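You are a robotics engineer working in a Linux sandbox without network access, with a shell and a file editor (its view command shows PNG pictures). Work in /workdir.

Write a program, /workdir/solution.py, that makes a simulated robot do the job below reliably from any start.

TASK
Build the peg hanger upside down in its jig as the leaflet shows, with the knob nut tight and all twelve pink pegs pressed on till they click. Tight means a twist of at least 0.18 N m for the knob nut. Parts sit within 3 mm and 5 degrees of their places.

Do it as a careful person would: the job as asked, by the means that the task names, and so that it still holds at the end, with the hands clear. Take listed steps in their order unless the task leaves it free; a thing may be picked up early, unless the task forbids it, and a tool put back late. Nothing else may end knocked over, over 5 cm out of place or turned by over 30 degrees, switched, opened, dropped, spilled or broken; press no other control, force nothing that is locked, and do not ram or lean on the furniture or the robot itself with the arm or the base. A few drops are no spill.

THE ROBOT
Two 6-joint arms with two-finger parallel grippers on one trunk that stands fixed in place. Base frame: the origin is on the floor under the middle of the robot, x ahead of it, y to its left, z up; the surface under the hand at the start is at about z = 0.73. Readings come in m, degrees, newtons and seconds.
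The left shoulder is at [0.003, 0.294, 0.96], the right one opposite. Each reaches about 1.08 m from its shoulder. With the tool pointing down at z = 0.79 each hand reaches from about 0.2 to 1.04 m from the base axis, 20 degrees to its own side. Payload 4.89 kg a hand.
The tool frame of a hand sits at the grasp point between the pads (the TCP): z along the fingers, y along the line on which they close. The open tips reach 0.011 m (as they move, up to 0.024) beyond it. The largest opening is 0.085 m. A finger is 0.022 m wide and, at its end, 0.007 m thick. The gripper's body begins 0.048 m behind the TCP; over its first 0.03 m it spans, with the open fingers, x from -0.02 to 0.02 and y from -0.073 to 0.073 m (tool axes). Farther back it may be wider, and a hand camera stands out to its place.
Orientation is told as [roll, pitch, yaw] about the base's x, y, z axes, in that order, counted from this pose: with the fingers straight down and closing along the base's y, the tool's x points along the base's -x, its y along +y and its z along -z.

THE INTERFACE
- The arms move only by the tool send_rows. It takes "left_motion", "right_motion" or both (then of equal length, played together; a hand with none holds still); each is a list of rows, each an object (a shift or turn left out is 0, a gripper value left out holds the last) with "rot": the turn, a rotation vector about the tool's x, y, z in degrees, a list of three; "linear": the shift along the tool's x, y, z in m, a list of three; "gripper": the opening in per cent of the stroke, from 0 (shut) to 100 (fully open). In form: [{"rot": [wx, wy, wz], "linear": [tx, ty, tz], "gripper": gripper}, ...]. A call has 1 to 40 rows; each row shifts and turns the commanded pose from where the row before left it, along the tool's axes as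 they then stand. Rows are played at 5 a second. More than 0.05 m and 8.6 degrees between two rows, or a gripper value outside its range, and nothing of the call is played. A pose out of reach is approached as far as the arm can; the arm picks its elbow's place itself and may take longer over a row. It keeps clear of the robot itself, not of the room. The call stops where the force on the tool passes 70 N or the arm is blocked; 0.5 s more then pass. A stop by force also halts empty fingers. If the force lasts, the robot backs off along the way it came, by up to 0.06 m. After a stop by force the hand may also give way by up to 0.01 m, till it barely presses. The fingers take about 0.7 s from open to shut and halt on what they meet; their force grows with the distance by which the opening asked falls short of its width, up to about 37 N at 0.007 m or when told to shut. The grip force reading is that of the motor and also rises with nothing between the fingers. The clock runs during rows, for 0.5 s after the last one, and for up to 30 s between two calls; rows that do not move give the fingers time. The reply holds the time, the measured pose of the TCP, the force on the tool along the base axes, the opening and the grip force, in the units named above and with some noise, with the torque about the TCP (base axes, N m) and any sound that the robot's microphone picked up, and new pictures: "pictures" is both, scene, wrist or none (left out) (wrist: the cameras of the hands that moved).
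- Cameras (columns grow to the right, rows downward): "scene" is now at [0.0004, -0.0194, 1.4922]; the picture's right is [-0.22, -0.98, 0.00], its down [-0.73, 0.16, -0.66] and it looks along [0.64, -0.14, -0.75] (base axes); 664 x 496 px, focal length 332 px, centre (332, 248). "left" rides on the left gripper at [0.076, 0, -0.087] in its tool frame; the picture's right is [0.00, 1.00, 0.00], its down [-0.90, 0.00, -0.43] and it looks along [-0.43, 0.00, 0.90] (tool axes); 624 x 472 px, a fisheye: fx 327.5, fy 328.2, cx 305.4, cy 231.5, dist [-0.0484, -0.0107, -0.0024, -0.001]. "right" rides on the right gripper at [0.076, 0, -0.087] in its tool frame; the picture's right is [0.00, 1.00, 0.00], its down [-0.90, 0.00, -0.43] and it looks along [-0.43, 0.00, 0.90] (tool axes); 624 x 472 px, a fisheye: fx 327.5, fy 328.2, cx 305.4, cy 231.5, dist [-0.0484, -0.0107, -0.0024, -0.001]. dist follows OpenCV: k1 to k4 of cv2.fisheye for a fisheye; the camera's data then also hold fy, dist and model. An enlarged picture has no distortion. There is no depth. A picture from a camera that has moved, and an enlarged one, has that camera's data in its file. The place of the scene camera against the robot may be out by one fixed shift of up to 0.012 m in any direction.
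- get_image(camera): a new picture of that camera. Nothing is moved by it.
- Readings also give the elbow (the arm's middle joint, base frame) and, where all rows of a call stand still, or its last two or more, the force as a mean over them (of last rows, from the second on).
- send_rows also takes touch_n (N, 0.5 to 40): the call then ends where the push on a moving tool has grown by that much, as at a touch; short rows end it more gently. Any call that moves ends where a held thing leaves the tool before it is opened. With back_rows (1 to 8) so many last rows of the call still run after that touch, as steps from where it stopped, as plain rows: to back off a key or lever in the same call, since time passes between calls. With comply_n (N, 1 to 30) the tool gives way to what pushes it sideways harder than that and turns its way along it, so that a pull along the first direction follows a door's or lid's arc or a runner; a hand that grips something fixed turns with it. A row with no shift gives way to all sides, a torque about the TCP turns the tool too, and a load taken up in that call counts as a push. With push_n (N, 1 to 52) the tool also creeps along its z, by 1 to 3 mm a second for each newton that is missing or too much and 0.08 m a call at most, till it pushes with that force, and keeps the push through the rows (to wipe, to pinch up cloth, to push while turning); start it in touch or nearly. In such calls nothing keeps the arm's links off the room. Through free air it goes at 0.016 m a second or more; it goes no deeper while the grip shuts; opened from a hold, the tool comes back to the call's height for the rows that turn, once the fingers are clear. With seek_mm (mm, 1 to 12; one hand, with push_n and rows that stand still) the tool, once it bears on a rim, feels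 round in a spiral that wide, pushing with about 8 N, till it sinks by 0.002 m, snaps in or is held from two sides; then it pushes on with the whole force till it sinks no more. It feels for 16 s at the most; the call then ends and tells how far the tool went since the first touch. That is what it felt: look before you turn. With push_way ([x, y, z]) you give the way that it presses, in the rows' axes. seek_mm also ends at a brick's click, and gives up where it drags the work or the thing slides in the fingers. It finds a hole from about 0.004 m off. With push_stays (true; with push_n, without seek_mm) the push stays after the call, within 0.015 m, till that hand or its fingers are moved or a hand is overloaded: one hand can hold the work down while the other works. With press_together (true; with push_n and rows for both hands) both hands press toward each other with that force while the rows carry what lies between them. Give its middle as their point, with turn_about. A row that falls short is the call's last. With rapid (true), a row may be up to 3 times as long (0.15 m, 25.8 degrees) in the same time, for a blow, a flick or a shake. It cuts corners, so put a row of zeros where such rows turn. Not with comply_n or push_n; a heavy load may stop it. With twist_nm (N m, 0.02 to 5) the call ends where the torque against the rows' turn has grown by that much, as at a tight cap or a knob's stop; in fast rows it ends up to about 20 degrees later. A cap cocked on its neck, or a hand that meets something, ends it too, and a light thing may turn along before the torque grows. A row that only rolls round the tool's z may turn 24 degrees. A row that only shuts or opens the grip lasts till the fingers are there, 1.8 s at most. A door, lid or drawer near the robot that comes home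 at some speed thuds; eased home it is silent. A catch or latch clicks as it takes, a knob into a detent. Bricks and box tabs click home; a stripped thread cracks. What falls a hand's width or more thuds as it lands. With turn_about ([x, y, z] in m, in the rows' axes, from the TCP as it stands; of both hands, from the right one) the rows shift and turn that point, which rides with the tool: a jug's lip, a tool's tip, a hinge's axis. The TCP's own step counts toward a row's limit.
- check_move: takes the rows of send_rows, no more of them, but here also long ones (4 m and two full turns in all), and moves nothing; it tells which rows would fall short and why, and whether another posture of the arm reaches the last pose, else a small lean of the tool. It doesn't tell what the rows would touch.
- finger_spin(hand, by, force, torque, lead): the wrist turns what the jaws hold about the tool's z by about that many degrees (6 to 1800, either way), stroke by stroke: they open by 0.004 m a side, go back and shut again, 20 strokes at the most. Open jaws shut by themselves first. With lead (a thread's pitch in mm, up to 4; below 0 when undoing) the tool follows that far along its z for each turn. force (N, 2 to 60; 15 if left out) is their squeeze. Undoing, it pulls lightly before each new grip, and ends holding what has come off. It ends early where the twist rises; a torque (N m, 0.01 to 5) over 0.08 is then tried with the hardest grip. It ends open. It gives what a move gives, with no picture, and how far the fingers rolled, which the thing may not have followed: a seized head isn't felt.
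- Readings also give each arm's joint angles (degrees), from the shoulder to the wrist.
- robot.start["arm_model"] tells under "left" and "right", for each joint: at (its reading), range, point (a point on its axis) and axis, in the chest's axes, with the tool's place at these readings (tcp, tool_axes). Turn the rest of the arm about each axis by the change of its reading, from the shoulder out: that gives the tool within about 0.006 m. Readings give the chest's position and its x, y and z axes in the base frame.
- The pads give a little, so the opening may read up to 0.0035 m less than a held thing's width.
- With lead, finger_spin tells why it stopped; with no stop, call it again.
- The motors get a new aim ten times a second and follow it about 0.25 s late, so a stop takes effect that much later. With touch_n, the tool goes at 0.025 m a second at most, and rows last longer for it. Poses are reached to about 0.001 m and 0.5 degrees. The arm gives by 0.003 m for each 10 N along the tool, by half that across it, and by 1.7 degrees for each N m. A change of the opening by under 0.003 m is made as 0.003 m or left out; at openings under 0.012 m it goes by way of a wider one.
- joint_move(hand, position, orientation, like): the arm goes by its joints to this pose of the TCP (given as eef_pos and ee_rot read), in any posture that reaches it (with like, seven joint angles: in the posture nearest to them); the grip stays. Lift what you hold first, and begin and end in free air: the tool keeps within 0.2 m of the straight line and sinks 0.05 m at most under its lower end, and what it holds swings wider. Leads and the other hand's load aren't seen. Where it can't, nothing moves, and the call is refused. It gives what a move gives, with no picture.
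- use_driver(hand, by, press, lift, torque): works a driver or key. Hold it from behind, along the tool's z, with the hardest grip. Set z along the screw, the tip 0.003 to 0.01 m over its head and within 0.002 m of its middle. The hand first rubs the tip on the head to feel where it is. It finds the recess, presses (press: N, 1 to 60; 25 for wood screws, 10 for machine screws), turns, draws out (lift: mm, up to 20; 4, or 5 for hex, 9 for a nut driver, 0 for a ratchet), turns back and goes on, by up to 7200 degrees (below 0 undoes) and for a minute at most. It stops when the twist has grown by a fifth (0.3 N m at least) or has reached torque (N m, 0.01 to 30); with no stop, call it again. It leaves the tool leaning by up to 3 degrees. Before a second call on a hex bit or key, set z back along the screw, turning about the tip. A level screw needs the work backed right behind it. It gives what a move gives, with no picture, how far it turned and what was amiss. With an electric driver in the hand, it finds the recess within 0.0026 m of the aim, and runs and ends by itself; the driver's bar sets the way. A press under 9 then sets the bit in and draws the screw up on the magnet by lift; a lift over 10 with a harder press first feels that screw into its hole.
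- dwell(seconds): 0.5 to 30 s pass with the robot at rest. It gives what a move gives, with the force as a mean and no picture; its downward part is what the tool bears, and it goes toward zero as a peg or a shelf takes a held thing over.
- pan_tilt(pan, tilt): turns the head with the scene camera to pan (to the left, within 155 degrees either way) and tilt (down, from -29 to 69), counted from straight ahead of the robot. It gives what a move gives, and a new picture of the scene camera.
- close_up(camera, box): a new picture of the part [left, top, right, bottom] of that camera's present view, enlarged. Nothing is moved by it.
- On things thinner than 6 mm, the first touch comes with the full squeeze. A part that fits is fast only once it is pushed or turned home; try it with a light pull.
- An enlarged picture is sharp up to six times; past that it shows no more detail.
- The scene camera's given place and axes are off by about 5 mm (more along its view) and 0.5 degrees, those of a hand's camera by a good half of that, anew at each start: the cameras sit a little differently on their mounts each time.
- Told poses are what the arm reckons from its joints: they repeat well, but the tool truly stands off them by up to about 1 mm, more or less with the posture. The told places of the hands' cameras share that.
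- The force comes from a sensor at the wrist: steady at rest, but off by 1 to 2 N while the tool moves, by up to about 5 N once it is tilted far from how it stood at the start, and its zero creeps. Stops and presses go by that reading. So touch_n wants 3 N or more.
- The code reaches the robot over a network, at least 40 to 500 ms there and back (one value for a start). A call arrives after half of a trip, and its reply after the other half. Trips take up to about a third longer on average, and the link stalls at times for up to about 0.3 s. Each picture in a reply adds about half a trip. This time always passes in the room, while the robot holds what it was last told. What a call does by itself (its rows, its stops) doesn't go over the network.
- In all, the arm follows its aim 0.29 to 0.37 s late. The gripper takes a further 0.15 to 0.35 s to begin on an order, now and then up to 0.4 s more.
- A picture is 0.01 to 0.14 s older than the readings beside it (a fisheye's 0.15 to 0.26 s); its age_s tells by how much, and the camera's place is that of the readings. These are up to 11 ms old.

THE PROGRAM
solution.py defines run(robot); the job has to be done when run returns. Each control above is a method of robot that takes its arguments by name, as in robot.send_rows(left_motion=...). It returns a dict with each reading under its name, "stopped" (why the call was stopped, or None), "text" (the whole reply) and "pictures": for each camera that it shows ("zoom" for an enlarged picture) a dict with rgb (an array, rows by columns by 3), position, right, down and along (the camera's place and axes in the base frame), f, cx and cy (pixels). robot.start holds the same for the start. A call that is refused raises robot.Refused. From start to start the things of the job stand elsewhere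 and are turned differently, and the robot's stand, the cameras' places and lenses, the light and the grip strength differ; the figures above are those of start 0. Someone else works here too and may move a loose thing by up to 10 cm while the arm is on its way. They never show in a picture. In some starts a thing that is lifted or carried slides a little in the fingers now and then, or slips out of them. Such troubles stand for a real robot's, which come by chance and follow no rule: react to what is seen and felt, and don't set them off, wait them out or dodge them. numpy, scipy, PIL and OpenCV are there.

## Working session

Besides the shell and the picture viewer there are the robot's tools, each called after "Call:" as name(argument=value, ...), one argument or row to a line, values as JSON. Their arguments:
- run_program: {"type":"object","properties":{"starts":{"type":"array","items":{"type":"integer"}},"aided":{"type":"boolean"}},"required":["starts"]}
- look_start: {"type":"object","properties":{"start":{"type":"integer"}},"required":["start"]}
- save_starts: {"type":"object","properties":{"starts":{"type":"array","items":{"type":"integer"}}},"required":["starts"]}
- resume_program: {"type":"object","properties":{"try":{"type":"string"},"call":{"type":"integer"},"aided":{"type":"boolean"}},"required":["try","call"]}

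Start 0 reads:
time: 0.0
left_eef_pos: [0.5582, 0.0453, 1.0871]
left_ee_rot: [0.1, 0.0, 0.0]
left_contact_force: [0.0, 0.0, 0.0]
left_torque: [0.0, 0.0, 0.0]
left_width: 0.0851
left_gripper_force: 0.0
left_joint angles: [24.6, 16.2, 0.0, 79.5, 95.7, 90.1, 24.6]
left_elbow: [0.1651, 0.3641, 1.3681]
right_eef_pos: [0.5335, -0.4341, 1.066]
right_ee_rot: [0.1, 0.1, 0.0]
right_contact_force: [0.0, 0.0, 0.0]
right_torque: [0.0, 0.0, 0.0]
right_width: 0.0851
right_gripper_force: 0.0
right_joint angles: [-18.2, -4.1, 0.0, 105.2, 101.0, 90.0, -18.1]
right_elbow: [0.034, -0.4041, 1.3838]
chest position: [-0.0001, 0.0, 0.9601]
chest axes: [[1.0, 0.0, 0.0], [0.0, 1.0, 0.0], [0.0, 0.0, 1.0]]
head pan, tilt: [-12.7, 48.7]
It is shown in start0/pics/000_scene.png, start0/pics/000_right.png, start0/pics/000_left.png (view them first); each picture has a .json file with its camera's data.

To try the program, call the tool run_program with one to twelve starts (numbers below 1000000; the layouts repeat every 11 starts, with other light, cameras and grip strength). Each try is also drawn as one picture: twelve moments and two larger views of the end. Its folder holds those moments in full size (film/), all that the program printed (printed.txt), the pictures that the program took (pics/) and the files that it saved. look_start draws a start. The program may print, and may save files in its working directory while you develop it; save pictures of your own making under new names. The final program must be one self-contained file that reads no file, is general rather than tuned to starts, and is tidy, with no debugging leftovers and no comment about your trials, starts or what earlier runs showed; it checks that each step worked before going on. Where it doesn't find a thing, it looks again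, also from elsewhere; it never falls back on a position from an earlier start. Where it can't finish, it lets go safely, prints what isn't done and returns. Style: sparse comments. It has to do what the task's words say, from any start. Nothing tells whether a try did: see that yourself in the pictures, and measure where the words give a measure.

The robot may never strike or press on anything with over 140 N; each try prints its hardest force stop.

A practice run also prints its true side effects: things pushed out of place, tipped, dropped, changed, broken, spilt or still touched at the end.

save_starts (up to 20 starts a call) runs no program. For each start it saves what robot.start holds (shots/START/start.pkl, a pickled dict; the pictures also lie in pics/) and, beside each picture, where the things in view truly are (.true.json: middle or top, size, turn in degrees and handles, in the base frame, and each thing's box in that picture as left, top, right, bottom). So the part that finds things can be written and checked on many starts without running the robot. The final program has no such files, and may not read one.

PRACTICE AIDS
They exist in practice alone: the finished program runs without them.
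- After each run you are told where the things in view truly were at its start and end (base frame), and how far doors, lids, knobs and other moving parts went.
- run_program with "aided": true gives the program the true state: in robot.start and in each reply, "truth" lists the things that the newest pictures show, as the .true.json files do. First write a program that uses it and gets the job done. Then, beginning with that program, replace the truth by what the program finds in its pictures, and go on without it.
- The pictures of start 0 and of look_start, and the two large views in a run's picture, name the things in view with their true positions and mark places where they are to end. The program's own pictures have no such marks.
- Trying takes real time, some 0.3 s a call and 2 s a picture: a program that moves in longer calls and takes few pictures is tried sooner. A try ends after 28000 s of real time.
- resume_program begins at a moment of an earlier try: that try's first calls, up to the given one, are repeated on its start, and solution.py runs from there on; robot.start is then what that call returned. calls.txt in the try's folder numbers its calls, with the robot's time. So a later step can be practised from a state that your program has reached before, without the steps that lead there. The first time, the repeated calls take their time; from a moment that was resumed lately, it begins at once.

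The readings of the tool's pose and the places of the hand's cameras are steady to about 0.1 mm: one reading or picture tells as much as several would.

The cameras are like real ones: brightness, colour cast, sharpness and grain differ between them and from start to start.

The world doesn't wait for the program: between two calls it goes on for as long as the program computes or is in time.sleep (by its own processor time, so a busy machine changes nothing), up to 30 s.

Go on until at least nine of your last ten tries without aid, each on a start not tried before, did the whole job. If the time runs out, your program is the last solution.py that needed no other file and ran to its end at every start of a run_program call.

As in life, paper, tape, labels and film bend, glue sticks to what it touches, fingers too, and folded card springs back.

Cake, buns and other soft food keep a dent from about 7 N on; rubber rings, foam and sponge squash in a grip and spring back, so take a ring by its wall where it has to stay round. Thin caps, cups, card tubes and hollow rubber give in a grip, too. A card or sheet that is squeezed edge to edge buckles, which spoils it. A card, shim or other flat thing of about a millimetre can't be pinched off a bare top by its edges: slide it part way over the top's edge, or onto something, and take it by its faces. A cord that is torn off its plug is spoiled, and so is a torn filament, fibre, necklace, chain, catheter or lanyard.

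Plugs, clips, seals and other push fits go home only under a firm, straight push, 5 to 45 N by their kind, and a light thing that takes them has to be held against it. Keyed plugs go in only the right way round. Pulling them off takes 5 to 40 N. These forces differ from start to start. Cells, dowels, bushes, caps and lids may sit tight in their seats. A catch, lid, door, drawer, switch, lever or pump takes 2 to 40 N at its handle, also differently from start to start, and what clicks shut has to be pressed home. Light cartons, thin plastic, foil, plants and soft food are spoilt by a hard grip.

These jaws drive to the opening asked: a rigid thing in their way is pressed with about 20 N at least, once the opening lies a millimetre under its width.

```bash
cd /workdir; ls -laR . | head -50; cat start0/pics/*.json; nproc; free -g; python3 -c "import cv2, scipy, numpy; print(cv2.__version__, scipy.__version__, numpy.__version__)"
```

```text
.:
total 16
drwxr-xr-x  4 agent agent 4096 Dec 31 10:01 .
drwxr-xr-x 22 root  root  4096 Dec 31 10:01 ..
drwxr-xr-x  2 agent agent 4096 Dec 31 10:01 pics
drwxr-xr-x  3 agent agent 4096 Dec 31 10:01 start0

./pics:
total 8
drwxr-xr-x 2 agent agent 4096 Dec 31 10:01 .
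drwxr-xr-x 4 agent agent 4096 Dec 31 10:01 ..

./start0:
total 12
drwxr-xr-x 3 agent agent 4096 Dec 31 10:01 .
drwxr-xr-x 4 agent agent 4096 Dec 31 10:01 ..
drwxr-xr-x 2 agent agent 4096 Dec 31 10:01 pics

./start0/pics:
total 1324
drwxr-xr-x 2 agent agent   4096 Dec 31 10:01 .
drwxr-xr-x 3 agent agent   4096 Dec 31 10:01 ..
-rw-r--r-- 1 agent agent    270 Jan  1  1970 000_left.json
-rw-r--r-- 1 agent agent 386774 Jan  1  1970 000_left.png
-rw-r--r-- 1 agent agent    274 Jan  1  1970 000_right.json
-rw-r--r-- 1 agent agent 426709 Jan  1  1970 000_right.png
-rw-r--r-- 1 agent agent    200 Jan  1  1970 000_scene.json
-rw-r--r-- 1 agent agent 515028 Jan  1  1970 000_scene.png
{"position": [0.4806, 0.044, 1.1736], "right": [0.0005, 1.0, 0.0009], "down": [0.9014, -0.0008, 0.433], "along": [0.433, 0.0006, -0.9014], "f": 327.5, "cx": 305.4, "cy": 231.5, "fy": 328.2, "dist": [-0.0484, -0.0107, -0.0024, -0.001], "model": "fisheye", "age_s": 0.185}{"position": [0.4563, -0.4342, 1.1532], "right": [0.0011, 1.0, 0.0008], "down": [0.9025, -0.0013, 0.4307], "along": [0.4307, 0.0002, -0.9025], "f": 327.5, "cx": 305.4, "cy": 231.5, "fy": 328.2, "dist": [-0.0484, -0.0107, -0.0024, -0.001], "model": "fisheye", "age_s": 0.231}{"position": [0.0004, -0.0194, 1.4922], "right": [-0.2192, -0.9757, 0.0], "down": [-0.7325, 0.1645, -0.6606], "along": [0.6445, -0.1448, -0.7507], "f": 332.4, "cx": 332.0, "cy": 248.0, "age_s": 0.025}2
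               total        used        free      shared  buff/cache   available
Mem:               3           0           3           0           0           3
Swap:              0           0           0
4.12.0 1.16.1 2.3.5
```

View /workdir/start0/pics/000_scene.png

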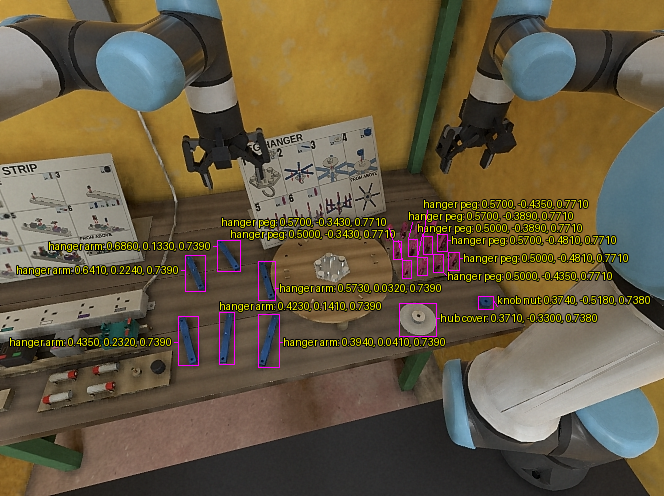

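View /workdir/start0/pics/000_right.png

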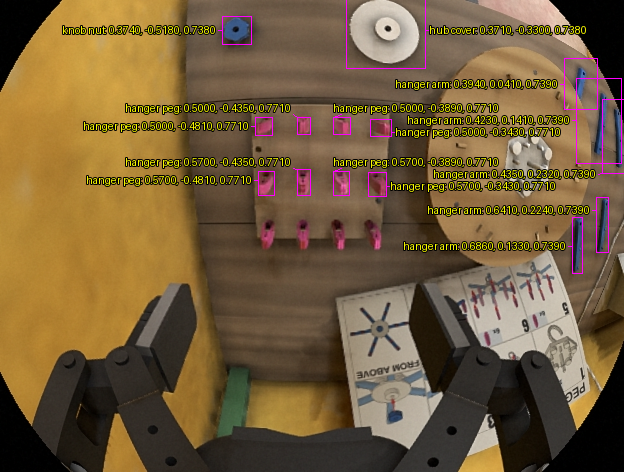

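View /workdir/start0/pics/000_left.png

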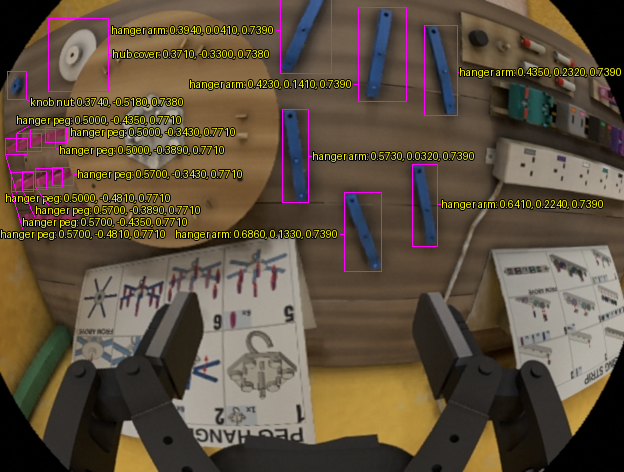

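Call:
save_starts(
  starts=[0,1,2,3,4,5,6,7,8,9,10],
)

```text
shots/0: start.pkl, pics/000_scene.true.json, pics/000_right.true.json, pics/000_left.true.json
shots/1: start.pkl, pics/000_scene.true.json, pics/000_right.true.json, pics/000_left.true.json
shots/2: start.pkl, pics/000_scene.true.json, pics/000_right.true.json, pics/000_left.true.json
shots/3: start.pkl, pics/000_scene.true.json, pics/000_right.true.json, pics/000_left.true.json
shots/4: start.pkl, pics/000_scene.true.json, pics/000_right.true.json, pics/000_left.true.json
shots/5: start.pkl, pics/000_scene.true.json, pics/000_right.true.json, pics/000_left.true.json
shots/6: start.pkl, pics/000_scene.true.json, pics/000_right.true.json, pics/000_left.true.json
shots/7: start.pkl, pics/000_scene.true.json, pics/000_right.true.json, pics/000_left.true.json
shots/8: start.pkl, pics/000_scene.true.json, pics/000_right.true.json, pics/000_left.true.json
shots/9: start.pkl, pics/000_scene.true.json, pics/000_right.true.json, pics/000_left.true.json
shots/10: start.pkl, pics/000_scene.true.json, pics/000_right.true.json, pics/000_left.true.json
```

```bash
cd /workdir; ls -R shots/0; cat shots/0/pics/000_scene.true.json; echo; python3 -c "
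import pickle
d=pickle.load(open('shots/0/start.pkl','rb'))
for k,v in d.items():
    if k=='pictures':
        for c,p in v.items(): print(c,{a:(b if a!='rgb' else b.shape) for a,b in p.items()})
    else: print(k,':',v)
"
```

```text
shots/0:
pics
start.pkl

shots/0/pics:
000_left.json
000_left.png
000_left.true.json
000_right.json
000_right.png
000_right.true.json
000_scene.json
000_scene.png
000_scene.true.json
{"time_s": 0.0, "things": [{"name": "hanger arm", "centre": [0.394, 0.041, 0.739], "size": [0.13, 0.016, 0.018], "yaw": -21.0, "tilt": 0, "foot_top_z": [0.73, 0.748], "box": [258, 314, 279, 367]}, {"name": "hanger arm", "centre": [0.423, 0.141, 0.739], "size": [0.13, 0.016, 0.018], "yaw": -8.0, "tilt": 0, "foot_top_z": [0.73, 0.748], "box": [219, 312, 234, 364]}, {"name": "hanger arm", "centre": [0.435, 0.232, 0.739], "size": [0.13, 0.016, 0.018], "yaw": 15.0, "tilt": 0, "foot_top_z": [0.73, 0.748], "box": [178, 316, 198, 365]}, {"name": "hanger arm", "centre": [0.573, 0.032, 0.739], "size": [0.13, 0.016, 0.018], "yaw": 8.0, "tilt": 0, "foot_top_z": [0.73, 0.748], "box": [258, 261, 275, 300]}, {"name": "hanger arm", "centre": [0.686, 0.133, 0.739], "size": [0.13, 0.016, 0.018], "yaw": 23.0, "tilt": 0, "foot_top_z": [0.73, 0.748], "box": [217, 240, 240, 271]}, {"name": "hanger arm", "centre": [0.641, 0.224, 0.739], "size": [0.13, 0.016, 0.018], "yaw": 19.0, "tilt": 0, "foot_top_z": [0.73, 0.748], "box": [185, 255, 205, 291]}, {"name": "hub cover", "centre": [0.371, -0.33, 0.738], "size": [0.092, 0.092, 0.017], "yaw": -73.0, "tilt": 0, "foot_top_z": [0.73, 0.747], "box": [399, 303, 436, 336]}, {"name": "knob nut", "centre": [0.374, -0.518, 0.738], "size": [0.033, 0.033, 0.016], "yaw": -118.0, "tilt": 0, "foot_top_z": [0.73, 0.746], "box": [478, 296, 493, 309]},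 {"name": "hanger peg", "centre": [0.5, -0.343, 0.771], "size": [0.016, 0.014, 0.062], "yaw": -90.0, "tilt": 0, "foot_top_z": [0.74, 0.802], "box": [402, 260, 411, 278]}, {"name": "hanger peg", "centre": [0.5, -0.389, 0.771], "size": [0.016, 0.014, 0.062], "yaw": -90.0, "tilt": 0, "foot_top_z": [0.74, 0.802], "box": [417, 257, 427, 275]}, {"name": "hanger peg", "centre": [0.5, -0.435, 0.771], "size": [0.016, 0.014, 0.062], "yaw": -90.0, "tilt": 0, "foot_top_z": [0.74, 0.802], "box": [433, 254, 443, 272]}, {"name": "hanger peg", "centre": [0.5, -0.481, 0.771], "size": [0.016, 0.014, 0.062], "yaw": -90.0, "tilt": 0, "foot_top_z": [0.74, 0.802], "box": [448, 252, 459, 270]}, {"name": "hanger peg", "centre": [0.57, -0.343, 0.771], "size": [0.016, 0.014, 0.062], "yaw": -90.0, "tilt": 0, "foot_top_z": [0.74, 0.802], "box": [393, 241, 401, 259]}, {"name": "hanger peg", "centre": [0.57, -0.389, 0.771], "size": [0.016, 0.014, 0.062], "yaw": -90.0, "tilt": 0, "foot_top_z": [0.74, 0.802], "box": [408, 239, 417, 256]}, {"name": "hanger peg", "centre": [0.57, -0.435, 0.771], "size": [0.016, 0.014, 0.062], "yaw": -90.0, "tilt": 0, "foot_top_z": [0.74, 0.802], "box": [423, 236, 432, 254]}, {"name": "hanger peg", "centre": [0.57, -0.481, 0.771], "size": [0.016, 0.014, 0.062], "yaw": -90.0, "tilt": 0, "foot_top_z": [0.74, 0.802], "box": [437, 234, 447, 251]}]}
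stopped : None
text : time: 0.0
left_eef_pos: [0.5582, 0.0453, 1.0871]
left_ee_rot: [0.1, 0.0, 0.0]
left_contact_force: [0.0, 0.0, 0.0]
left_torque: [0.0, 0.0, 0.0]
left_width: 0.0851
left_gripper_force: 0.0
left_joint angles: [24.6, 16.2, 0.0, 79.5, 95.7, 90.1, 24.6]
left_elbow: [0.1651, 0.3641, 1.3681]
right_eef_pos: [0.5335, -0.4341, 1.066]
right_ee_rot: [0.1, 0.1, 0.0]
right_contact_force: [0.0, 0.0, 0.0]
right_torque: [0.0, 0.0, 0.0]
right_width: 0.0851
right_gripper_force: 0.0
right_joint angles: [-18.2, -4.1, 0.0, 105.2, 101.0, 90.0, -18.1]
right_elbow: [0.034, -0.4041, 1.3838]
chest position: [-0.0001, 0.0, 0.9601]
chest axes: [[1.0, 0.0, 0.0], [0.0, 1.0, 0.0], [0.0, 0.0, 1.0]]
head pan, tilt: [-12.7, 48.7]
time : 0.0
left_eef_pos : [0.5582, 0.0453, 1.0871]
left_ee_rot : [0.1, 0.0, 0.0]
left_contact_force : [0.0, 0.0, 0.0]
left_torque : [0.0, 0.0, 0.0]
left_width : 0.0851
left_gripper_force : 0.0
left_joint angles : [24.6, 16.2, 0.0, 79.5, 95.7, 90.1, 24.6]
left_elbow : [0.1651, 0.3641, 1.3681]
right_eef_pos : [0.5335, -0.4341, 1.066]
right_ee_rot : [0.1, 0.1, 0.0]
right_contact_force : [0.0, 0.0, 0.0]
right_torque : [0.0, 0.0, 0.0]
right_width : 0.0851
right_gripper_force : 0.0
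right_joint angles : [-18.2, -4.1, 0.0, 105.2, 101.0, 90.0, -18.1]
right_elbow : [0.034, -0.4041, 1.3838]
chest position : [-0.0001, 0.0, 0.9601]
chest axes : [[1.0, 0.0, 0.0], [0.0, 1.0, 0.0], [0.0, 0.0, 1.0]]
head pan, tilt : [-12.7, 48.7]
scene {'position': array([ 4.0000e-04, -1.9400e-02,  1.4922e+00]), 'right': array([-0.2192, -0.9757,  0.    ]), 'down': array([-0.7325,  0.1645, -0.6606]), 'along': array([ 0.6445, -0.1448, -0.7507]), 'f': 332.4, 'cx': 332.0, 'cy': 248.0, 'age_s': 0.025, 'rgb': (496, 664, 3)}
right {'position': array([ 0.4563, -0.4342,  1.1532]), 'right': array([1.1e-03, 1.0e+00, 8.0e-04]), 'down': array([ 0.9025, -0.0013,  0.4307]), 'along': array([ 4.307e-01,  2.000e-04, -9.025e-01]), 'f': 327.5, 'cx': 305.4, 'cy': 231.5, 'fy': 328.2, 'dist': array([-0.0484, -0.0107, -0.0024, -0.001 ]), 'model': 'fisheye', 'age_s': 0.231, 'rgb': (472, 624, 3)}
left {'position': array([0.4806, 0.044 , 1.1736]), 'right': array([5.e-04, 1.e+00, 9.e-04]), 'down': array([ 9.014e-01, -8.000e-04,  4.330e-01]), 'along': array([ 4.330e-01,  6.000e-04, -9.014e-01]), 'f': 327.5, 'cx': 305.4, 'cy': 231.5, 'fy': 328.2, 'dist': array([-0.0484, -0.0107, -0.0024, -0.001 ]), 'model': 'fisheye', 'age_s': 0.185, 'rgb': (472, 624, 3)}
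arm_model : {'left': {'at': [24.58, 16.24, 0.0, 79.49, 95.74, 90.09, 24.6], 'range': [[-170.0, 170.0], [-95.0, 112.0], [0.0, 0.0], [2.0, 164.0], [-66.0, 273.0], [-170.0, 170.0], [-175.0, 175.0]], 'point': [[0.06, 0.42, 0.0], [0.0026, 0.2945, 0.0], [0.0026, 0.2945, 0.0], [0.1652, 0.3642, 0.408], [0.5199, 0.2019, 0.3689], [0.4671, 0.0864, 0.3689], [0.5581, 0.045, 0.2689]], 'axis': [[0.0, 0.0, -1.0], [0.416, 0.9094, 0.0], [0.0, 0.0, 0.0], [0.416, 0.9094, 0.0], [-0.416, -0.9094, 0.0], [0.9094, -0.416, 0.0001], [-0.0008, -0.0014, 1.0]], 'slides': [False, False, False, False, False, False, False], 'tcp': [0.5582, 0.0452, 0.1269], 'tool_axes': [[-1.0, -0.0003, -0.0008], [-0.0003, 1.0, 0.0014], [0.0008, 0.0014, -1.0]]}, 'right': {'at': [-18.17, -4.06, 0.0, 105.19, 101.02, 89.96, -18.15], 'range': [[-170.0, 170.0], [-95.0, 112.0], [0.0, 0.0], [2.0, 164.0], [-66.0, 273.0], [-170.0, 170.0], [-175.0, 175.0]], 'point': [[0.06, -0.42, 0.0], [0.103, -0.2889, 0.0], [0.103, -0.2889, 0.0], [0.0336, -0.404, 0.4239], [0.3991, -0.5239, 0.3483], [0.4386, -0.4032, 0.3483], [0.5335, -0.4343, 0.2481]], 'axis': [[0.0, 0.0, 1.0], [0.3118, 0.9502, 0.0], [0.0, 0.0, 0.0], [0.3118, 0.9502, 0.0], [-0.3118, -0.9502, 0.0], [-0.9501, 0.3118, 0.0019], [-0.0016, 0.0012, -1.0]], 'slides': [False, False, False, False, False, False, False], 'tcp': [0.5333, -0.4341, 0.106], 'tool_axes': [[-1.0, 0.0004, 0.0016], [0.0004, 1.0, 0.0012], [-0.0016, 0.0012, -1.0]]}}
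```

```bash
cd /workdir; mkdir -p v; python3 -c "
from PIL import Image
ims=[Image.open(f'shots/{i}/pics/000_scene.png') for i in range(11)]
print([i.size for i in ims])
for n,g in enumerate([ims[:6],ims[6:]]):
    W=Image.new('RGB',(664*3,496*2))
    for k,i in enumerate(g): W.paste(i,((k%3)*664,(k//3)*496))
    W.save(f'v/sc{n}.png')
"
```

```text
[(664, 496), (664, 496), (664, 496), (664, 496), (664, 496), (664, 496), (664, 496), (664, 496), (664, 496), (664, 496), (664, 496)]
```

View /workdir/v/sc0.png

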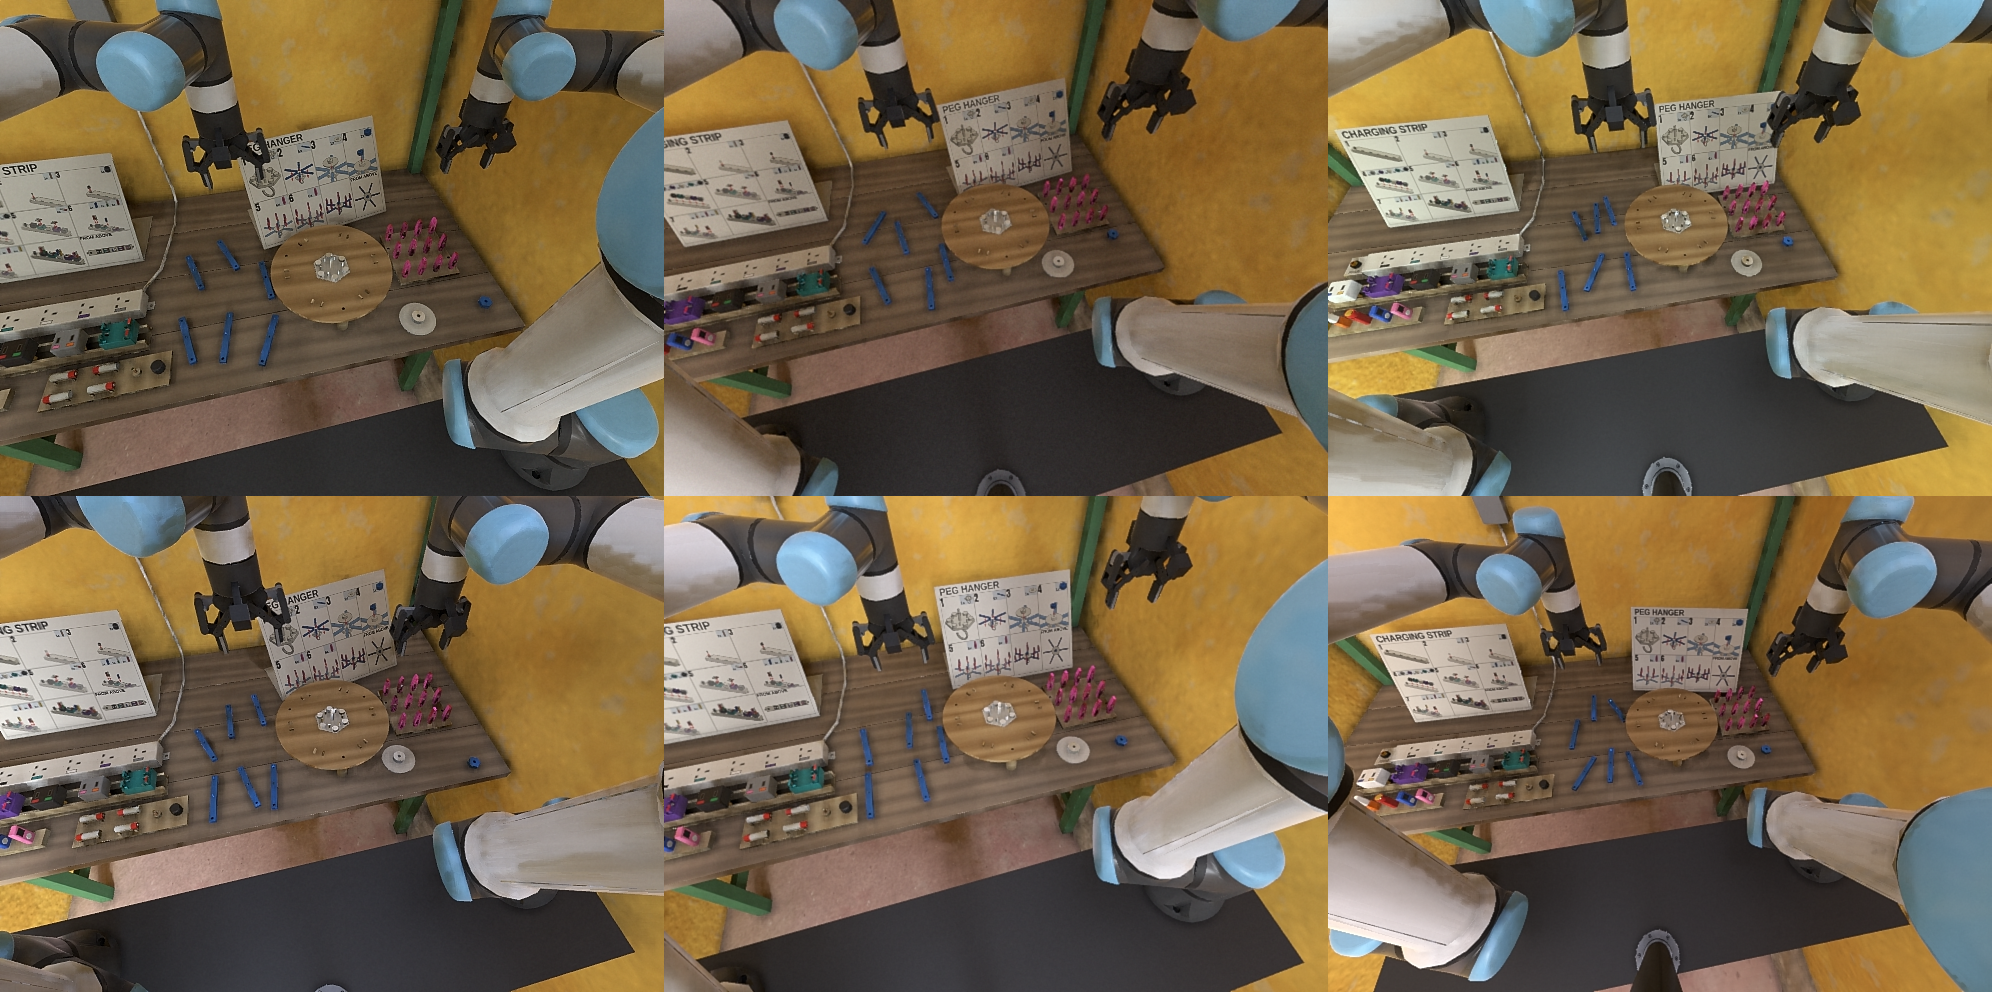

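View /workdir/v/sc1.png

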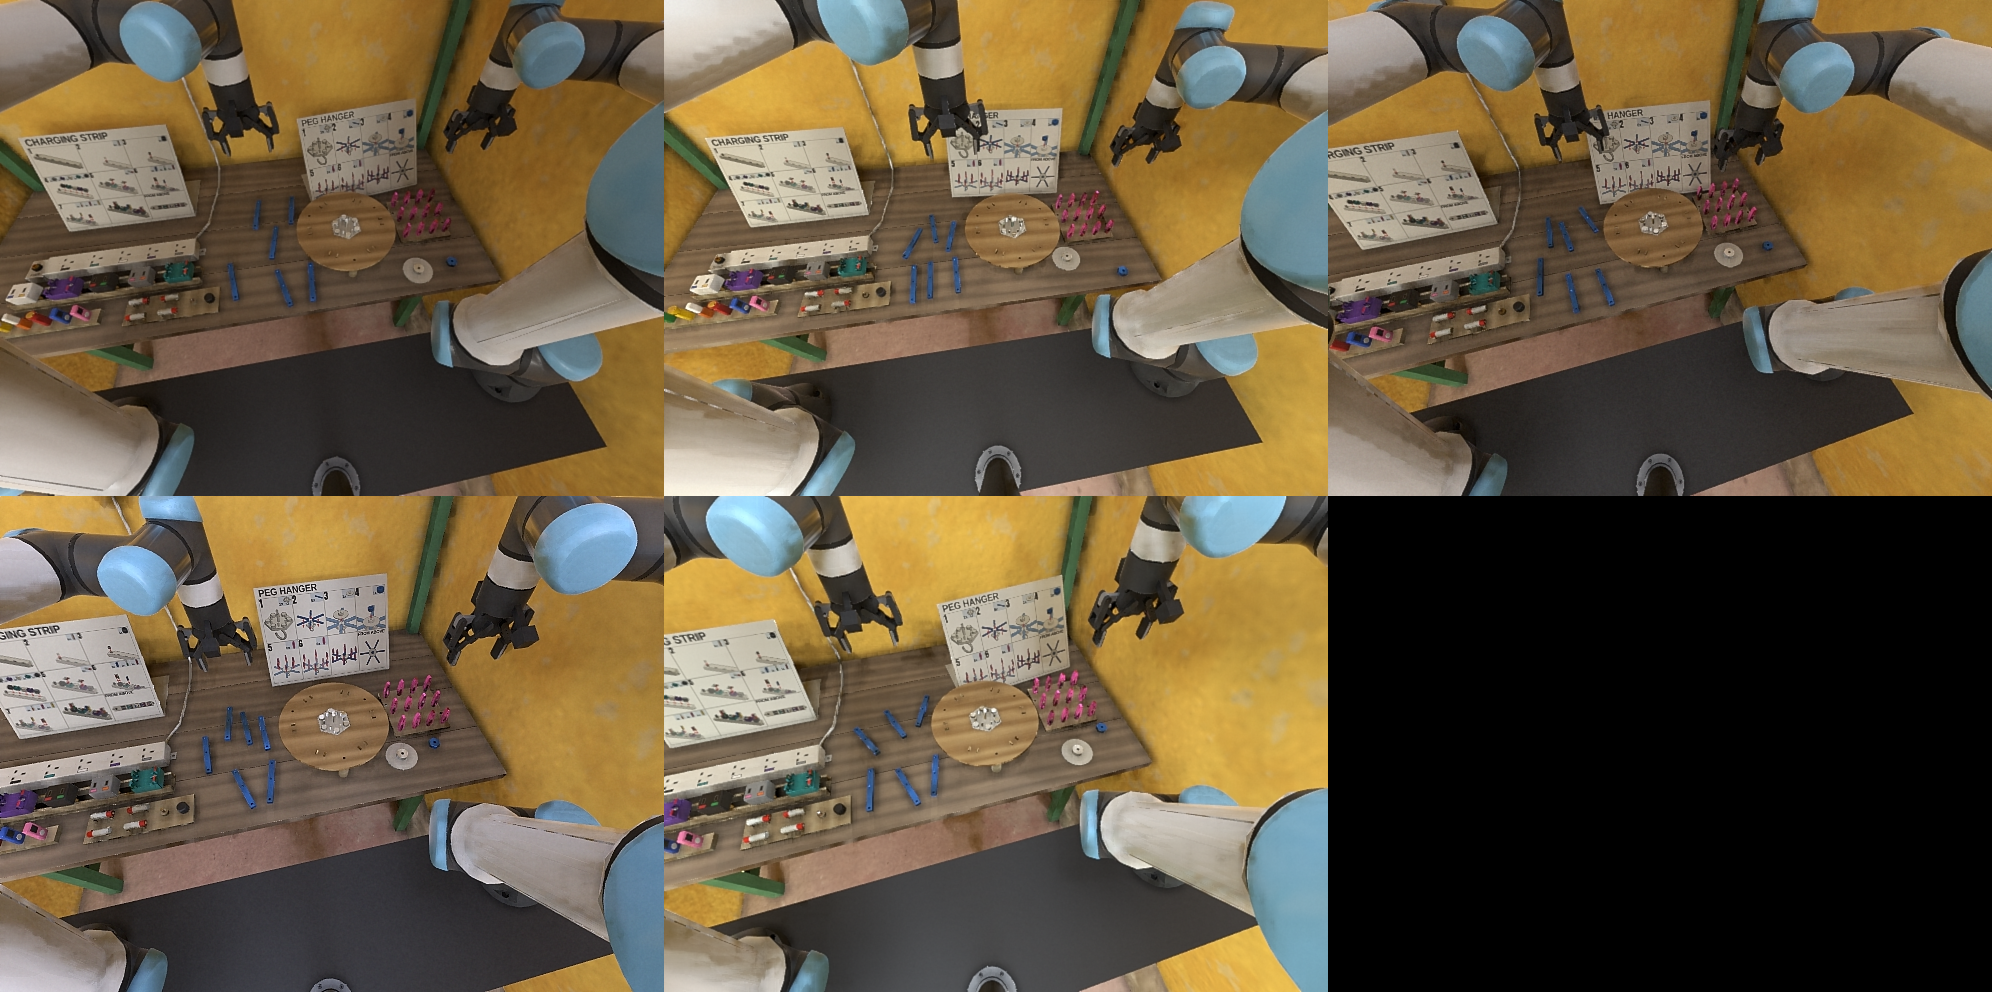

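```bash
cd /workdir; python3 -c "
import json,pickle
for i in range(11):
    T={}
    for c in ['scene','left','right']:
        for t in json.load(open(f'shots/{i}/pics/000_{c}.true.json'))['things']:
            T[(t['name'],tuple(t['centre']))]=t
    d=pickle.load(open(f'shots/{i}/start.pkl','rb'))
    print('==',i,d['left_eef_pos'],d['left_ee_rot'],d['right_eef_pos'],d['right_ee_rot'],d['head pan, tilt'], d['chest position'],d['left_joint angles'],d['right_joint angles'])
    print('   ',[(c,p['f'],p['cx'],p['cy'],p['rgb'].shape) for c,p in d['pictures'].items()], d['pictures']['scene']['position'])
    for k,t in T.items(): print('  ',t['name'],t['centre'],t['yaw'],t['tilt'],t['size'] if i==1 else '',{a:b for a,b in t.items() if a not in ('name','centre','yaw','tilt','size','box','foot_top_z')} or '')
"
```

```text
== 0 [0.5582, 0.0453, 1.0871] [0.1, 0.0, 0.0] [0.5335, -0.4341, 1.066] [0.1, 0.1, 0.0] [-12.7, 48.7] [-0.0001, 0.0, 0.9601] [24.6, 16.2, 0.0, 79.5, 95.7, 90.1, 24.6] [-18.2, -4.1, 0.0, 105.2, 101.0, 90.0, -18.1]
    [('scene', 332.4, 332.0, 248.0, (496, 664, 3)), ('right', 327.5, 305.4, 231.5, (472, 624, 3)), ('left', 327.5, 305.4, 231.5, (472, 624, 3))] [ 4.0000e-04 -1.9400e-02  1.4922e+00]
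   hanger arm [0.394, 0.041, 0.739] -21.0 0  
   hanger arm [0.423, 0.141, 0.739] -8.0 0  
   hanger arm [0.435, 0.232, 0.739] 15.0 0  
   hanger arm [0.573, 0.032, 0.739] 8.0 0  
   hanger arm [0.686, 0.133, 0.739] 23.0 0  
   hanger arm [0.641, 0.224, 0.739] 19.0 0  
   hub cover [0.371, -0.33, 0.738] -73.0 0  
   knob nut [0.374, -0.518, 0.738] -118.0 0  
   hanger peg [0.5, -0.343, 0.771] -90.0 0  
   hanger peg [0.5, -0.389, 0.771] -90.0 0  
   hanger peg [0.5, -0.435, 0.771] -90.0 0  
   hanger peg [0.5, -0.481, 0.771] -90.0 0  
   hanger peg [0.57, -0.343, 0.771] -90.0 0  
   hanger peg [0.57, -0.389, 0.771] -90.0 0  
   hanger peg [0.57, -0.435, 0.771] -90.0 0  
   hanger peg [0.57, -0.481, 0.771] -90.0 0  
== 1 [0.5592, 0.0389, 1.0897] [0.0, 0.0, 0.0] [0.4126, -0.3794, 1.1347] [0.0, 0.1, 0.0] [-13.9, 55.6] [0.0001, 0.0, 0.96] [25.0, 16.8, 0.0, 78.3, 95.2, 90.0, 25.0] [-15.7, -22.5, 0.0, 108.9, 86.4, 90.0, -15.7]
    [('scene', 299.7, 332.0, 248.0, (496, 664, 3)), ('right', 327.5, 305.4, 231.5, (472, 624, 3)), ('left', 327.5, 305.4, 231.5, (472, 624, 3))] [-0.0081 -0.0193  1.482 ]
   hanger arm [0.393, 0.079, 0.739] -2.0 0 [0.13, 0.016, 0.018] 
   hanger arm [0.467, 0.023, 0.739] 5.0 0 [0.13, 0.016, 0.018] 
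   hanger arm [0.436, 0.213, 0.739] 19.0 0 [0.13, 0.016, 0.018] 
   hanger arm [0.702, 0.051, 0.739] 21.0 0 [0.13, 0.016, 0.018] 
   hanger arm [0.588, 0.143, 0.739] 10.0 0 [0.13, 0.016, 0.018] 
   hanger arm [0.65, 0.223, 0.739] -29.0 0 [0.13, 0.016, 0.018] 
   hub cover [0.382, -0.293, 0.738] -86.0 0 [0.092, 0.092, 0.017] 
   knob nut [0.435, -0.49, 0.738] -67.0 0 [0.033, 0.033, 0.016] 
   hanger peg [0.5, -0.343, 0.771] -90.0 0 [0.016, 0.014, 0.062] 
   hanger peg [0.5, -0.389, 0.771] -90.0 0 [0.016, 0.014, 0.062] 
   hanger peg [0.5, -0.435, 0.771] -90.0 0 [0.016, 0.014, 0.062] 
   hanger peg [0.5, -0.481, 0.771] -90.0 0 [0.016, 0.014, 0.062] 
   hanger peg [0.57, -0.343, 0.771] -90.0 0 [0.016, 0.014, 0.062] 
   hanger peg [0.57, -0.389, 0.771] -90.0 0 [0.016, 0.014, 0.062] 
   hanger peg [0.57, -0.435, 0.771] -90.0 0 [0.016, 0.014, 0.062] 
   hanger peg [0.57, -0.481, 0.771] -90.0 0 [0.016, 0.014, 0.062] 
== 2 [0.4742, -0.0027, 1.1318] [0.0, 0.0, 0.0] [0.4326, -0.3558, 1.1264] [0.0, -0.1, 0.0] [-9.7, 56.7] [0.0, -0.0001, 0.96] [32.5, 11.4, 0.0, 79.0, 90.5, 90.0, 32.5] [-11.0, -19.0, 0.0, 108.1, 89.1, 90.0, -11.1]
    [('scene', 283.1, 332.0, 248.0, (496, 664, 3)), ('right', 327.5, 305.4, 231.5, (472, 624, 3)), ('left', 327.5, 305.4, 231.5, (472, 624, 3))] [-0.0083 -0.0132  1.4804]
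   hanger arm [0.414, 0.019, 0.739] 3.0 0  
   hanger arm [0.429, 0.121, 0.739] -24.0 0  
   hanger arm [0.385, 0.214, 0.739] 8.0 0  
   hanger arm [0.662, 0.061, 0.739] 10.0 0  
   hanger arm [0.636, 0.106, 0.739] 0.0 0  
   hanger arm [0.614, 0.164, 0.739] 16.0 0  
   hub cover [0.383, -0.334, 0.738] -117.0 0  
   knob nut [0.43, -0.486, 0.738] -95.0 0  
   hanger peg [0.5, -0.343, 0.771] -90.0 0  
   hanger peg [0.5, -0.389, 0.771] -90.0 0  
   hanger peg [0.5, -0.435, 0.771] -90.0 0  
   hanger peg [0.5, -0.481, 0.771] -90.0 0  
   hanger peg [0.57, -0.343, 0.771] -90.0 0  
   hanger peg [0.57, -0.389, 0.771] -90.0 0  
   hanger peg [0.57, -0.435, 0.771] -90.0 0  
   hanger peg [0.57, -0.481, 0.771] -90.0 0  
== 3 [0.474, 0.018, 1.1233] [0.0, 0.0, 0.0] [0.4627, -0.316, 1.0649] [0.0, 0.0, 0.0] [-12.4, 55.2] [-0.0001, 0.0001, 0.9599] [30.7, 9.4, 0.0, 82.7, 92.1, 90.0, 30.7] [-4.3, -12.5, 0.0, 112.5, 100.0, 90.0, -4.3]
    [('scene', 314.4, 332.0, 248.0, (496, 664, 3)), ('right', 327.5, 305.4, 231.5, (472, 624, 3)), ('left', 327.5, 305.4, 231.5, (472, 624, 3))] [-0.0072 -0.0173  1.4825]
   hanger arm [0.393, 0.046, 0.739] -6.0 0  
   hanger arm [0.406, 0.111, 0.739] 17.0 0  
   hanger arm [0.392, 0.2, 0.739] -3.0 0  
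   hanger arm [0.668, 0.061, 0.739] 9.0 0  
   hanger arm [0.642, 0.15, 0.739] 3.0 0  
   hanger arm [0.568, 0.223, 0.739] 24.0 0  
   hub cover [0.402, -0.303, 0.738] -82.0 0  
   knob nut [0.34, -0.497, 0.738] -56.0 0  
   hanger peg [0.5, -0.343, 0.771] -90.0 0  
   hanger peg [0.5, -0.389, 0.771] -90.0 0  
   hanger peg [0.5, -0.435, 0.771] -90.0 0  
   hanger peg [0.5, -0.481, 0.771] -90.0 0  
   hanger peg [0.57, -0.343, 0.771] -90.0 0  
   hanger peg [0.57, -0.389, 0.771] -90.0 0  
   hanger peg [0.57, -0.435, 0.771] -90.0 0  
   hanger peg [0.57, -0.481, 0.771] -90.0 0  
== 4 [0.5598, 0.0244, 1.0445] [0.0, 0.0, 0.0] [0.5134, -0.4417, 1.136] [0.0, 0.1, 0.0] [-15.4, 53.7] [-0.0, 0.0, 0.9602] [26.2, 19.0, 0.0, 82.0, 101.1, 90.0, 26.2] [-19.9, -7.8, 0.0, 98.3, 90.4, 90.0, -19.9]
    [('scene', 326.8, 332.0, 248.0, (496, 664, 3)), ('right', 327.5, 305.4, 231.5, (472, 624, 3)), ('left', 327.5, 305.4, 231.5, (472, 624, 3))] [-0.0063 -0.0219  1.4847]
   hanger arm [0.563, -0.023, 0.739] 0.0 0  
   hanger arm [0.463, 0.051, 0.739] 5.0 0  
   hanger arm [0.452, 0.184, 0.739] 1.0 0  
   hanger arm [0.727, 0.0, 0.739] 1.0 0  
   hanger arm [0.64, 0.064, 0.739] -5.0 0  
   hanger arm [0.609, 0.187, 0.739] 8.0 0  
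   hub cover [0.452, -0.374, 0.738] -84.0 0  
   knob nut [0.441, -0.516, 0.738] -58.0 0  
   hanger peg [0.55, -0.393, 0.771] -90.0 0  
   hanger peg [0.55, -0.439, 0.771] -90.0 0  
   hanger peg [0.55, -0.485, 0.771] -90.0 0  
   hanger peg [0.55, -0.531, 0.771] -90.0 0  
   hanger peg [0.62, -0.393, 0.771] -90.0 0  
   hanger peg [0.62, -0.439, 0.771] -90.0 0  
   hanger peg [0.62, -0.485, 0.771] -90.0 0  
   hanger peg [0.62, -0.531, 0.771] -90.0 0  
== 5 [0.5509, 0.1035, 1.0514] [0.0, 0.0, 0.0] [0.4014, -0.3917, 1.0897] [0.0, 0.0, 0.0] [-9.5, 55.8] [0.0, -0.0, 0.96] [19.6, 11.6, 0.0, 90.6, 102.2, 90.0, 19.5] [-18.3, -24.6, 0.0, 116.7, 92.2, 90.0, -18.2]
    [('scene', 257.1, 332.0, 248.0, (496, 664, 3)), ('right', 327.5, 305.4, 231.5, (472, 624, 3)), ('left', 327.5, 305.4, 231.5, (472, 624, 3))] [-0.0071 -0.0132  1.4817]
   hanger arm [0.398, 0.006, 0.739] 14.0 0  
   hanger arm [0.422, 0.081, 0.739] -5.0 0  
   hanger arm [0.403, 0.166, 0.739] -31.0 0  
   hanger arm [0.659, 0.045, 0.739] 24.0 0  
   hanger arm [0.685, 0.133, 0.739] -1.0 0  
   hanger arm [0.569, 0.202, 0.739] -8.0 0  
   hub cover [0.386, -0.36, 0.738] -97.0 0  
   knob nut [0.396, -0.451, 0.738] -82.0 0  
   hanger peg [0.5, -0.343, 0.771] -90.0 0  
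   hanger peg [0.5, -0.389, 0.771] -90.0 0  
   hanger peg [0.5, -0.435, 0.771] -90.0 0  
   hanger peg [0.5, -0.481, 0.771] -90.0 0  
   hanger peg [0.57, -0.343, 0.771] -90.0 0  
   hanger peg [0.57, -0.389, 0.771] -90.0 0  
   hanger peg [0.57, -0.435, 0.771] -90.0 0  
   hanger peg [0.57, -0.481, 0.771] -90.0 0  
== 6 [0.5531, 0.0891, 1.1001] [0.0, -0.1, 0.0] [0.5205, -0.4357, 1.0652] [0.0, 0.0, 0.0] [-9.3, 56.2] [-0.0, 0.0, 0.9601] [20.8, 11.9, 0.0, 83.0, 95.0, 90.0, 20.8] [-18.9, -5.9, 0.0, 107.0, 101.1, 90.0, -18.9]
    [('scene', 271.6, 332.0, 248.0, (496, 664, 3)), ('right', 327.5, 305.4, 231.5, (472, 624, 3)), ('left', 327.5, 305.4, 231.5, (472, 624, 3))] [-0.0075 -0.0128  1.4812]
   hanger arm [0.385, -0.01, 0.739] -4.0 0  
   hanger arm [0.379, 0.076, 0.739] 15.0 0  
   hanger arm [0.426, 0.226, 0.739] 10.0 0  
   hanger arm [0.686, 0.026, 0.739] -7.0 0  
   hanger arm [0.551, 0.096, 0.739] -10.0 0  
   hanger arm [0.685, 0.15, 0.739] -7.0 0  
   hub cover [0.37, -0.344, 0.738] -88.0 0  
   knob nut [0.377, -0.457, 0.738] -114.0 0  
   hanger peg [0.5, -0.343, 0.771] -90.0 0  
   hanger peg [0.5, -0.389, 0.771] -90.0 0  
   hanger peg [0.5, -0.435, 0.771] -90.0 0  
   hanger peg [0.5, -0.481, 0.771] -90.0 0  
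   hanger peg [0.57, -0.343, 0.771] -90.0 0  
   hanger peg [0.57, -0.389, 0.771] -90.0 0  
   hanger peg [0.57, -0.435, 0.771] -90.0 0  
   hanger peg [0.57, -0.481, 0.771] -90.0 0  
== 7 [0.4743, 0.0114, 1.1433] [0.0, 0.0, 0.0] [0.4958, -0.438, 1.0531] [0.0, -0.1, 0.0] [-8.8, 55.2] [-0.0001, 0.0001, 0.96] [31.3, 10.0, 0.0, 79.0, 89.1, 90.0, 31.3] [-20.3, -9.2, 0.0, 111.6, 102.5, 90.0, -20.3]
    [('scene', 261.6, 332.0, 248.0, (496, 664, 3)), ('right', 327.5, 305.4, 231.5, (472, 624, 3)), ('left', 327.5, 305.4, 231.5, (472, 624, 3))] [-0.0062 -0.0123  1.4825]
   hanger arm [0.409, 0.059, 0.739] 1.0 0  
   hanger arm [0.403, 0.142, 0.739] -1.0 0  
   hanger arm [0.397, 0.194, 0.739] -1.0 0  
   hanger arm [0.567, 0.068, 0.739] -13.0 0  
   hanger arm [0.611, 0.129, 0.739] 7.0 0  
   hanger arm [0.556, 0.201, 0.739] -24.0 0  
   hub cover [0.419, -0.309, 0.738] -99.0 0  
   knob nut [0.339, -0.472, 0.738] -88.0 0  
   hanger peg [0.5, -0.343, 0.771] -90.0 0  
   hanger peg [0.5, -0.389, 0.771] -90.0 0  
   hanger peg [0.5, -0.435, 0.771] -90.0 0  
   hanger peg [0.5, -0.481, 0.771] -90.0 0  
   hanger peg [0.57, -0.343, 0.771] -90.0 0  
   hanger peg [0.57, -0.389, 0.771] -90.0 0  
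   hanger peg [0.57, -0.435, 0.771] -90.0 0  
   hanger peg [0.57, -0.481, 0.771] -90.0 0  
== 8 [0.5598, 0.019, 1.078] [0.0, 0.0, 0.0] [0.4472, -0.3377, 1.0583] [0.0, 0.0, 0.0] [-15.2, 56.6] [0.0, 0.0003, 0.9599] [26.7, 18.8, 0.0, 77.4, 96.2, 90.0, 26.6] [-7.8, -15.5, 0.0, 115.7, 100.2, 90.0, -7.8]
    [('scene', 271.0, 332.0, 248.0, (496, 664, 3)), ('right', 327.5, 305.4, 231.5, (472, 624, 3)), ('left', 327.5, 305.4, 231.5, (472, 624, 3))] [-0.0099 -0.0206  1.4806]
   hanger arm [0.381, 0.047, 0.739] 11.0 0  
   hanger arm [0.386, 0.141, 0.739] 6.0 0  
   hanger arm [0.466, 0.231, 0.739] -2.0 0  
   hanger arm [0.653, 0.064, 0.739] 19.0 0  
   hanger arm [0.599, 0.144, 0.739] 12.0 0  
   hanger arm [0.631, 0.197, 0.739] 2.0 0  
   hub cover [0.392, -0.357, 0.738] -86.0 0  
   knob nut [0.386, -0.491, 0.738] -87.0 0  
   hanger peg [0.5, -0.343, 0.771] -90.0 0  
   hanger peg [0.5, -0.389, 0.771] -90.0 0  
   hanger peg [0.5, -0.435, 0.771] -90.0 0  
   hanger peg [0.5, -0.481, 0.771] -90.0 0  
   hanger peg [0.57, -0.343, 0.771] -90.0 0  
   hanger peg [0.57, -0.389, 0.771] -90.0 0  
   hanger peg [0.57, -0.435, 0.771] -90.0 0  
   hanger peg [0.57, -0.481, 0.771] -90.0 0  
== 9 [0.5529, 0.093, 1.0382] [0.0, 0.0, 0.0] [0.3993, -0.3934, 1.0929] [0.0, 0.0, 0.0] [-12.4, 56.1] [-0.0001, -0.0001, 0.96] [20.5, 13.0, 0.0, 90.9, 103.9, 90.0, 20.5] [-18.7, -24.9, 0.0, 116.4, 91.5, 90.0, -18.7]
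    [('scene', 305.5, 332.0, 248.0, (496, 664, 3)), ('right', 327.5, 305.4, 231.5, (472, 624, 3)), ('left', 327.5, 305.4, 231.5, (472, 624, 3))] [-0.0082 -0.0171  1.4814]
   hanger arm [0.411, 0.06, 0.739] -9.0 0  
   hanger arm [0.404, 0.135, 0.739] 21.0 0  
   hanger arm [0.537, 0.234, 0.739] 6.0 0  
   hanger arm [0.581, 0.065, 0.739] 5.0 0  
   hanger arm [0.611, 0.117, 0.739] 7.0 0  
   hanger arm [0.641, 0.169, 0.739] -5.0 0  
   hub cover [0.412, -0.319, 0.738] -92.0 0  
   knob nut [0.43, -0.425, 0.738] -67.0 0  
   hanger peg [0.5, -0.343, 0.771] -90.0 0  
   hanger peg [0.5, -0.389, 0.771] -90.0 0  
   hanger peg [0.5, -0.435, 0.771] -90.0 0  
   hanger peg [0.5, -0.481, 0.771] -90.0 0  
   hanger peg [0.57, -0.343, 0.771] -90.0 0  
   hanger peg [0.57, -0.389, 0.771] -90.0 0  
   hanger peg [0.57, -0.435, 0.771] -90.0 0  
   hanger peg [0.57, -0.481, 0.771] -90.0 0  
== 10 [0.5539, 0.0857, 1.0919] [0.0, 0.0, 0.0] [0.4027, -0.3899, 1.1236] [0.0, 0.0, 0.0] [-15.2, 55.9] [0.0, -0.0001, 0.9598] [21.1, 12.4, 0.0, 83.6, 96.0, 90.0, 21.1] [-17.9, -24.3, 0.0, 111.6, 87.4, 90.0, -17.9]
    [('scene', 295.4, 332.0, 248.0, (496, 664, 3)), ('right', 327.5, 305.4, 231.5, (472, 624, 3)), ('left', 327.5, 305.4, 231.5, (472, 624, 3))] [-0.0089 -0.0209  1.4816]
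   hanger arm [0.417, 0.035, 0.739] -11.0 0  
   hanger arm [0.401, 0.113, 0.739] 20.0 0  
   hanger arm [0.419, 0.213, 0.739] -3.0 0  
   hanger arm [0.663, 0.038, 0.739] -21.0 0  
   hanger arm [0.632, 0.13, 0.739] 22.0 0  
   hanger arm [0.587, 0.218, 0.739] 29.0 0  
   hub cover [0.384, -0.388, 0.738] -79.0 0  
   knob nut [0.442, -0.495, 0.738] -62.0 0  
   hanger peg [0.5, -0.343, 0.771] -90.0 0  
   hanger peg [0.5, -0.389, 0.771] -90.0 0  
   hanger peg [0.5, -0.435, 0.771] -90.0 0  
   hanger peg [0.5, -0.481, 0.771] -90.0 0  
   hanger peg [0.57, -0.343, 0.771] -90.0 0  
   hanger peg [0.57, -0.389, 0.771] -90.0 0  
   hanger peg [0.57, -0.435, 0.771] -90.0 0  
   hanger peg [0.57, -0.481, 0.771] -90.0 0  
```

Call:
look_start(
  start=1,
)

```text
time: 0.0
left_eef_pos: [0.5592, 0.0389, 1.0897]
left_ee_rot: [0.0, 0.0, 0.0]
left_contact_force: [0.0, 0.0, 0.0]
left_torque: [0.0, 0.0, 0.0]
left_width: 0.0852
left_gripper_force: 0.1
left_joint angles: [25.0, 16.8, 0.0, 78.3, 95.2, 90.0, 25.0]
left_elbow: [0.168, 0.3619, 1.367]
right_eef_pos: [0.4126, -0.3794, 1.1347]
right_ee_rot: [0.0, 0.1, 0.0]
right_contact_force: [0.0, 0.0, 0.0]
right_torque: [0.0, 0.0, 0.0]
right_width: 0.0852
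right_gripper_force: 0.0
right_joint angles: [-15.7, -22.5, 0.0, 108.9, 86.4, 90.0, -15.7]
right_elbow: [-0.0951, -0.369, 1.3528]
chest position: [0.0001, 0.0, 0.96]
chest axes: [[1.0, 0.0, 0.0], [0.0, 1.0, 0.0], [0.0, 0.0, 1.0]]
head pan, tilt: [-13.9, 55.6]
pictures: runs/002_start1/pics/000_scene.png, runs/002_start1/pics/000_right.png, runs/002_start1/pics/000_left.png
```

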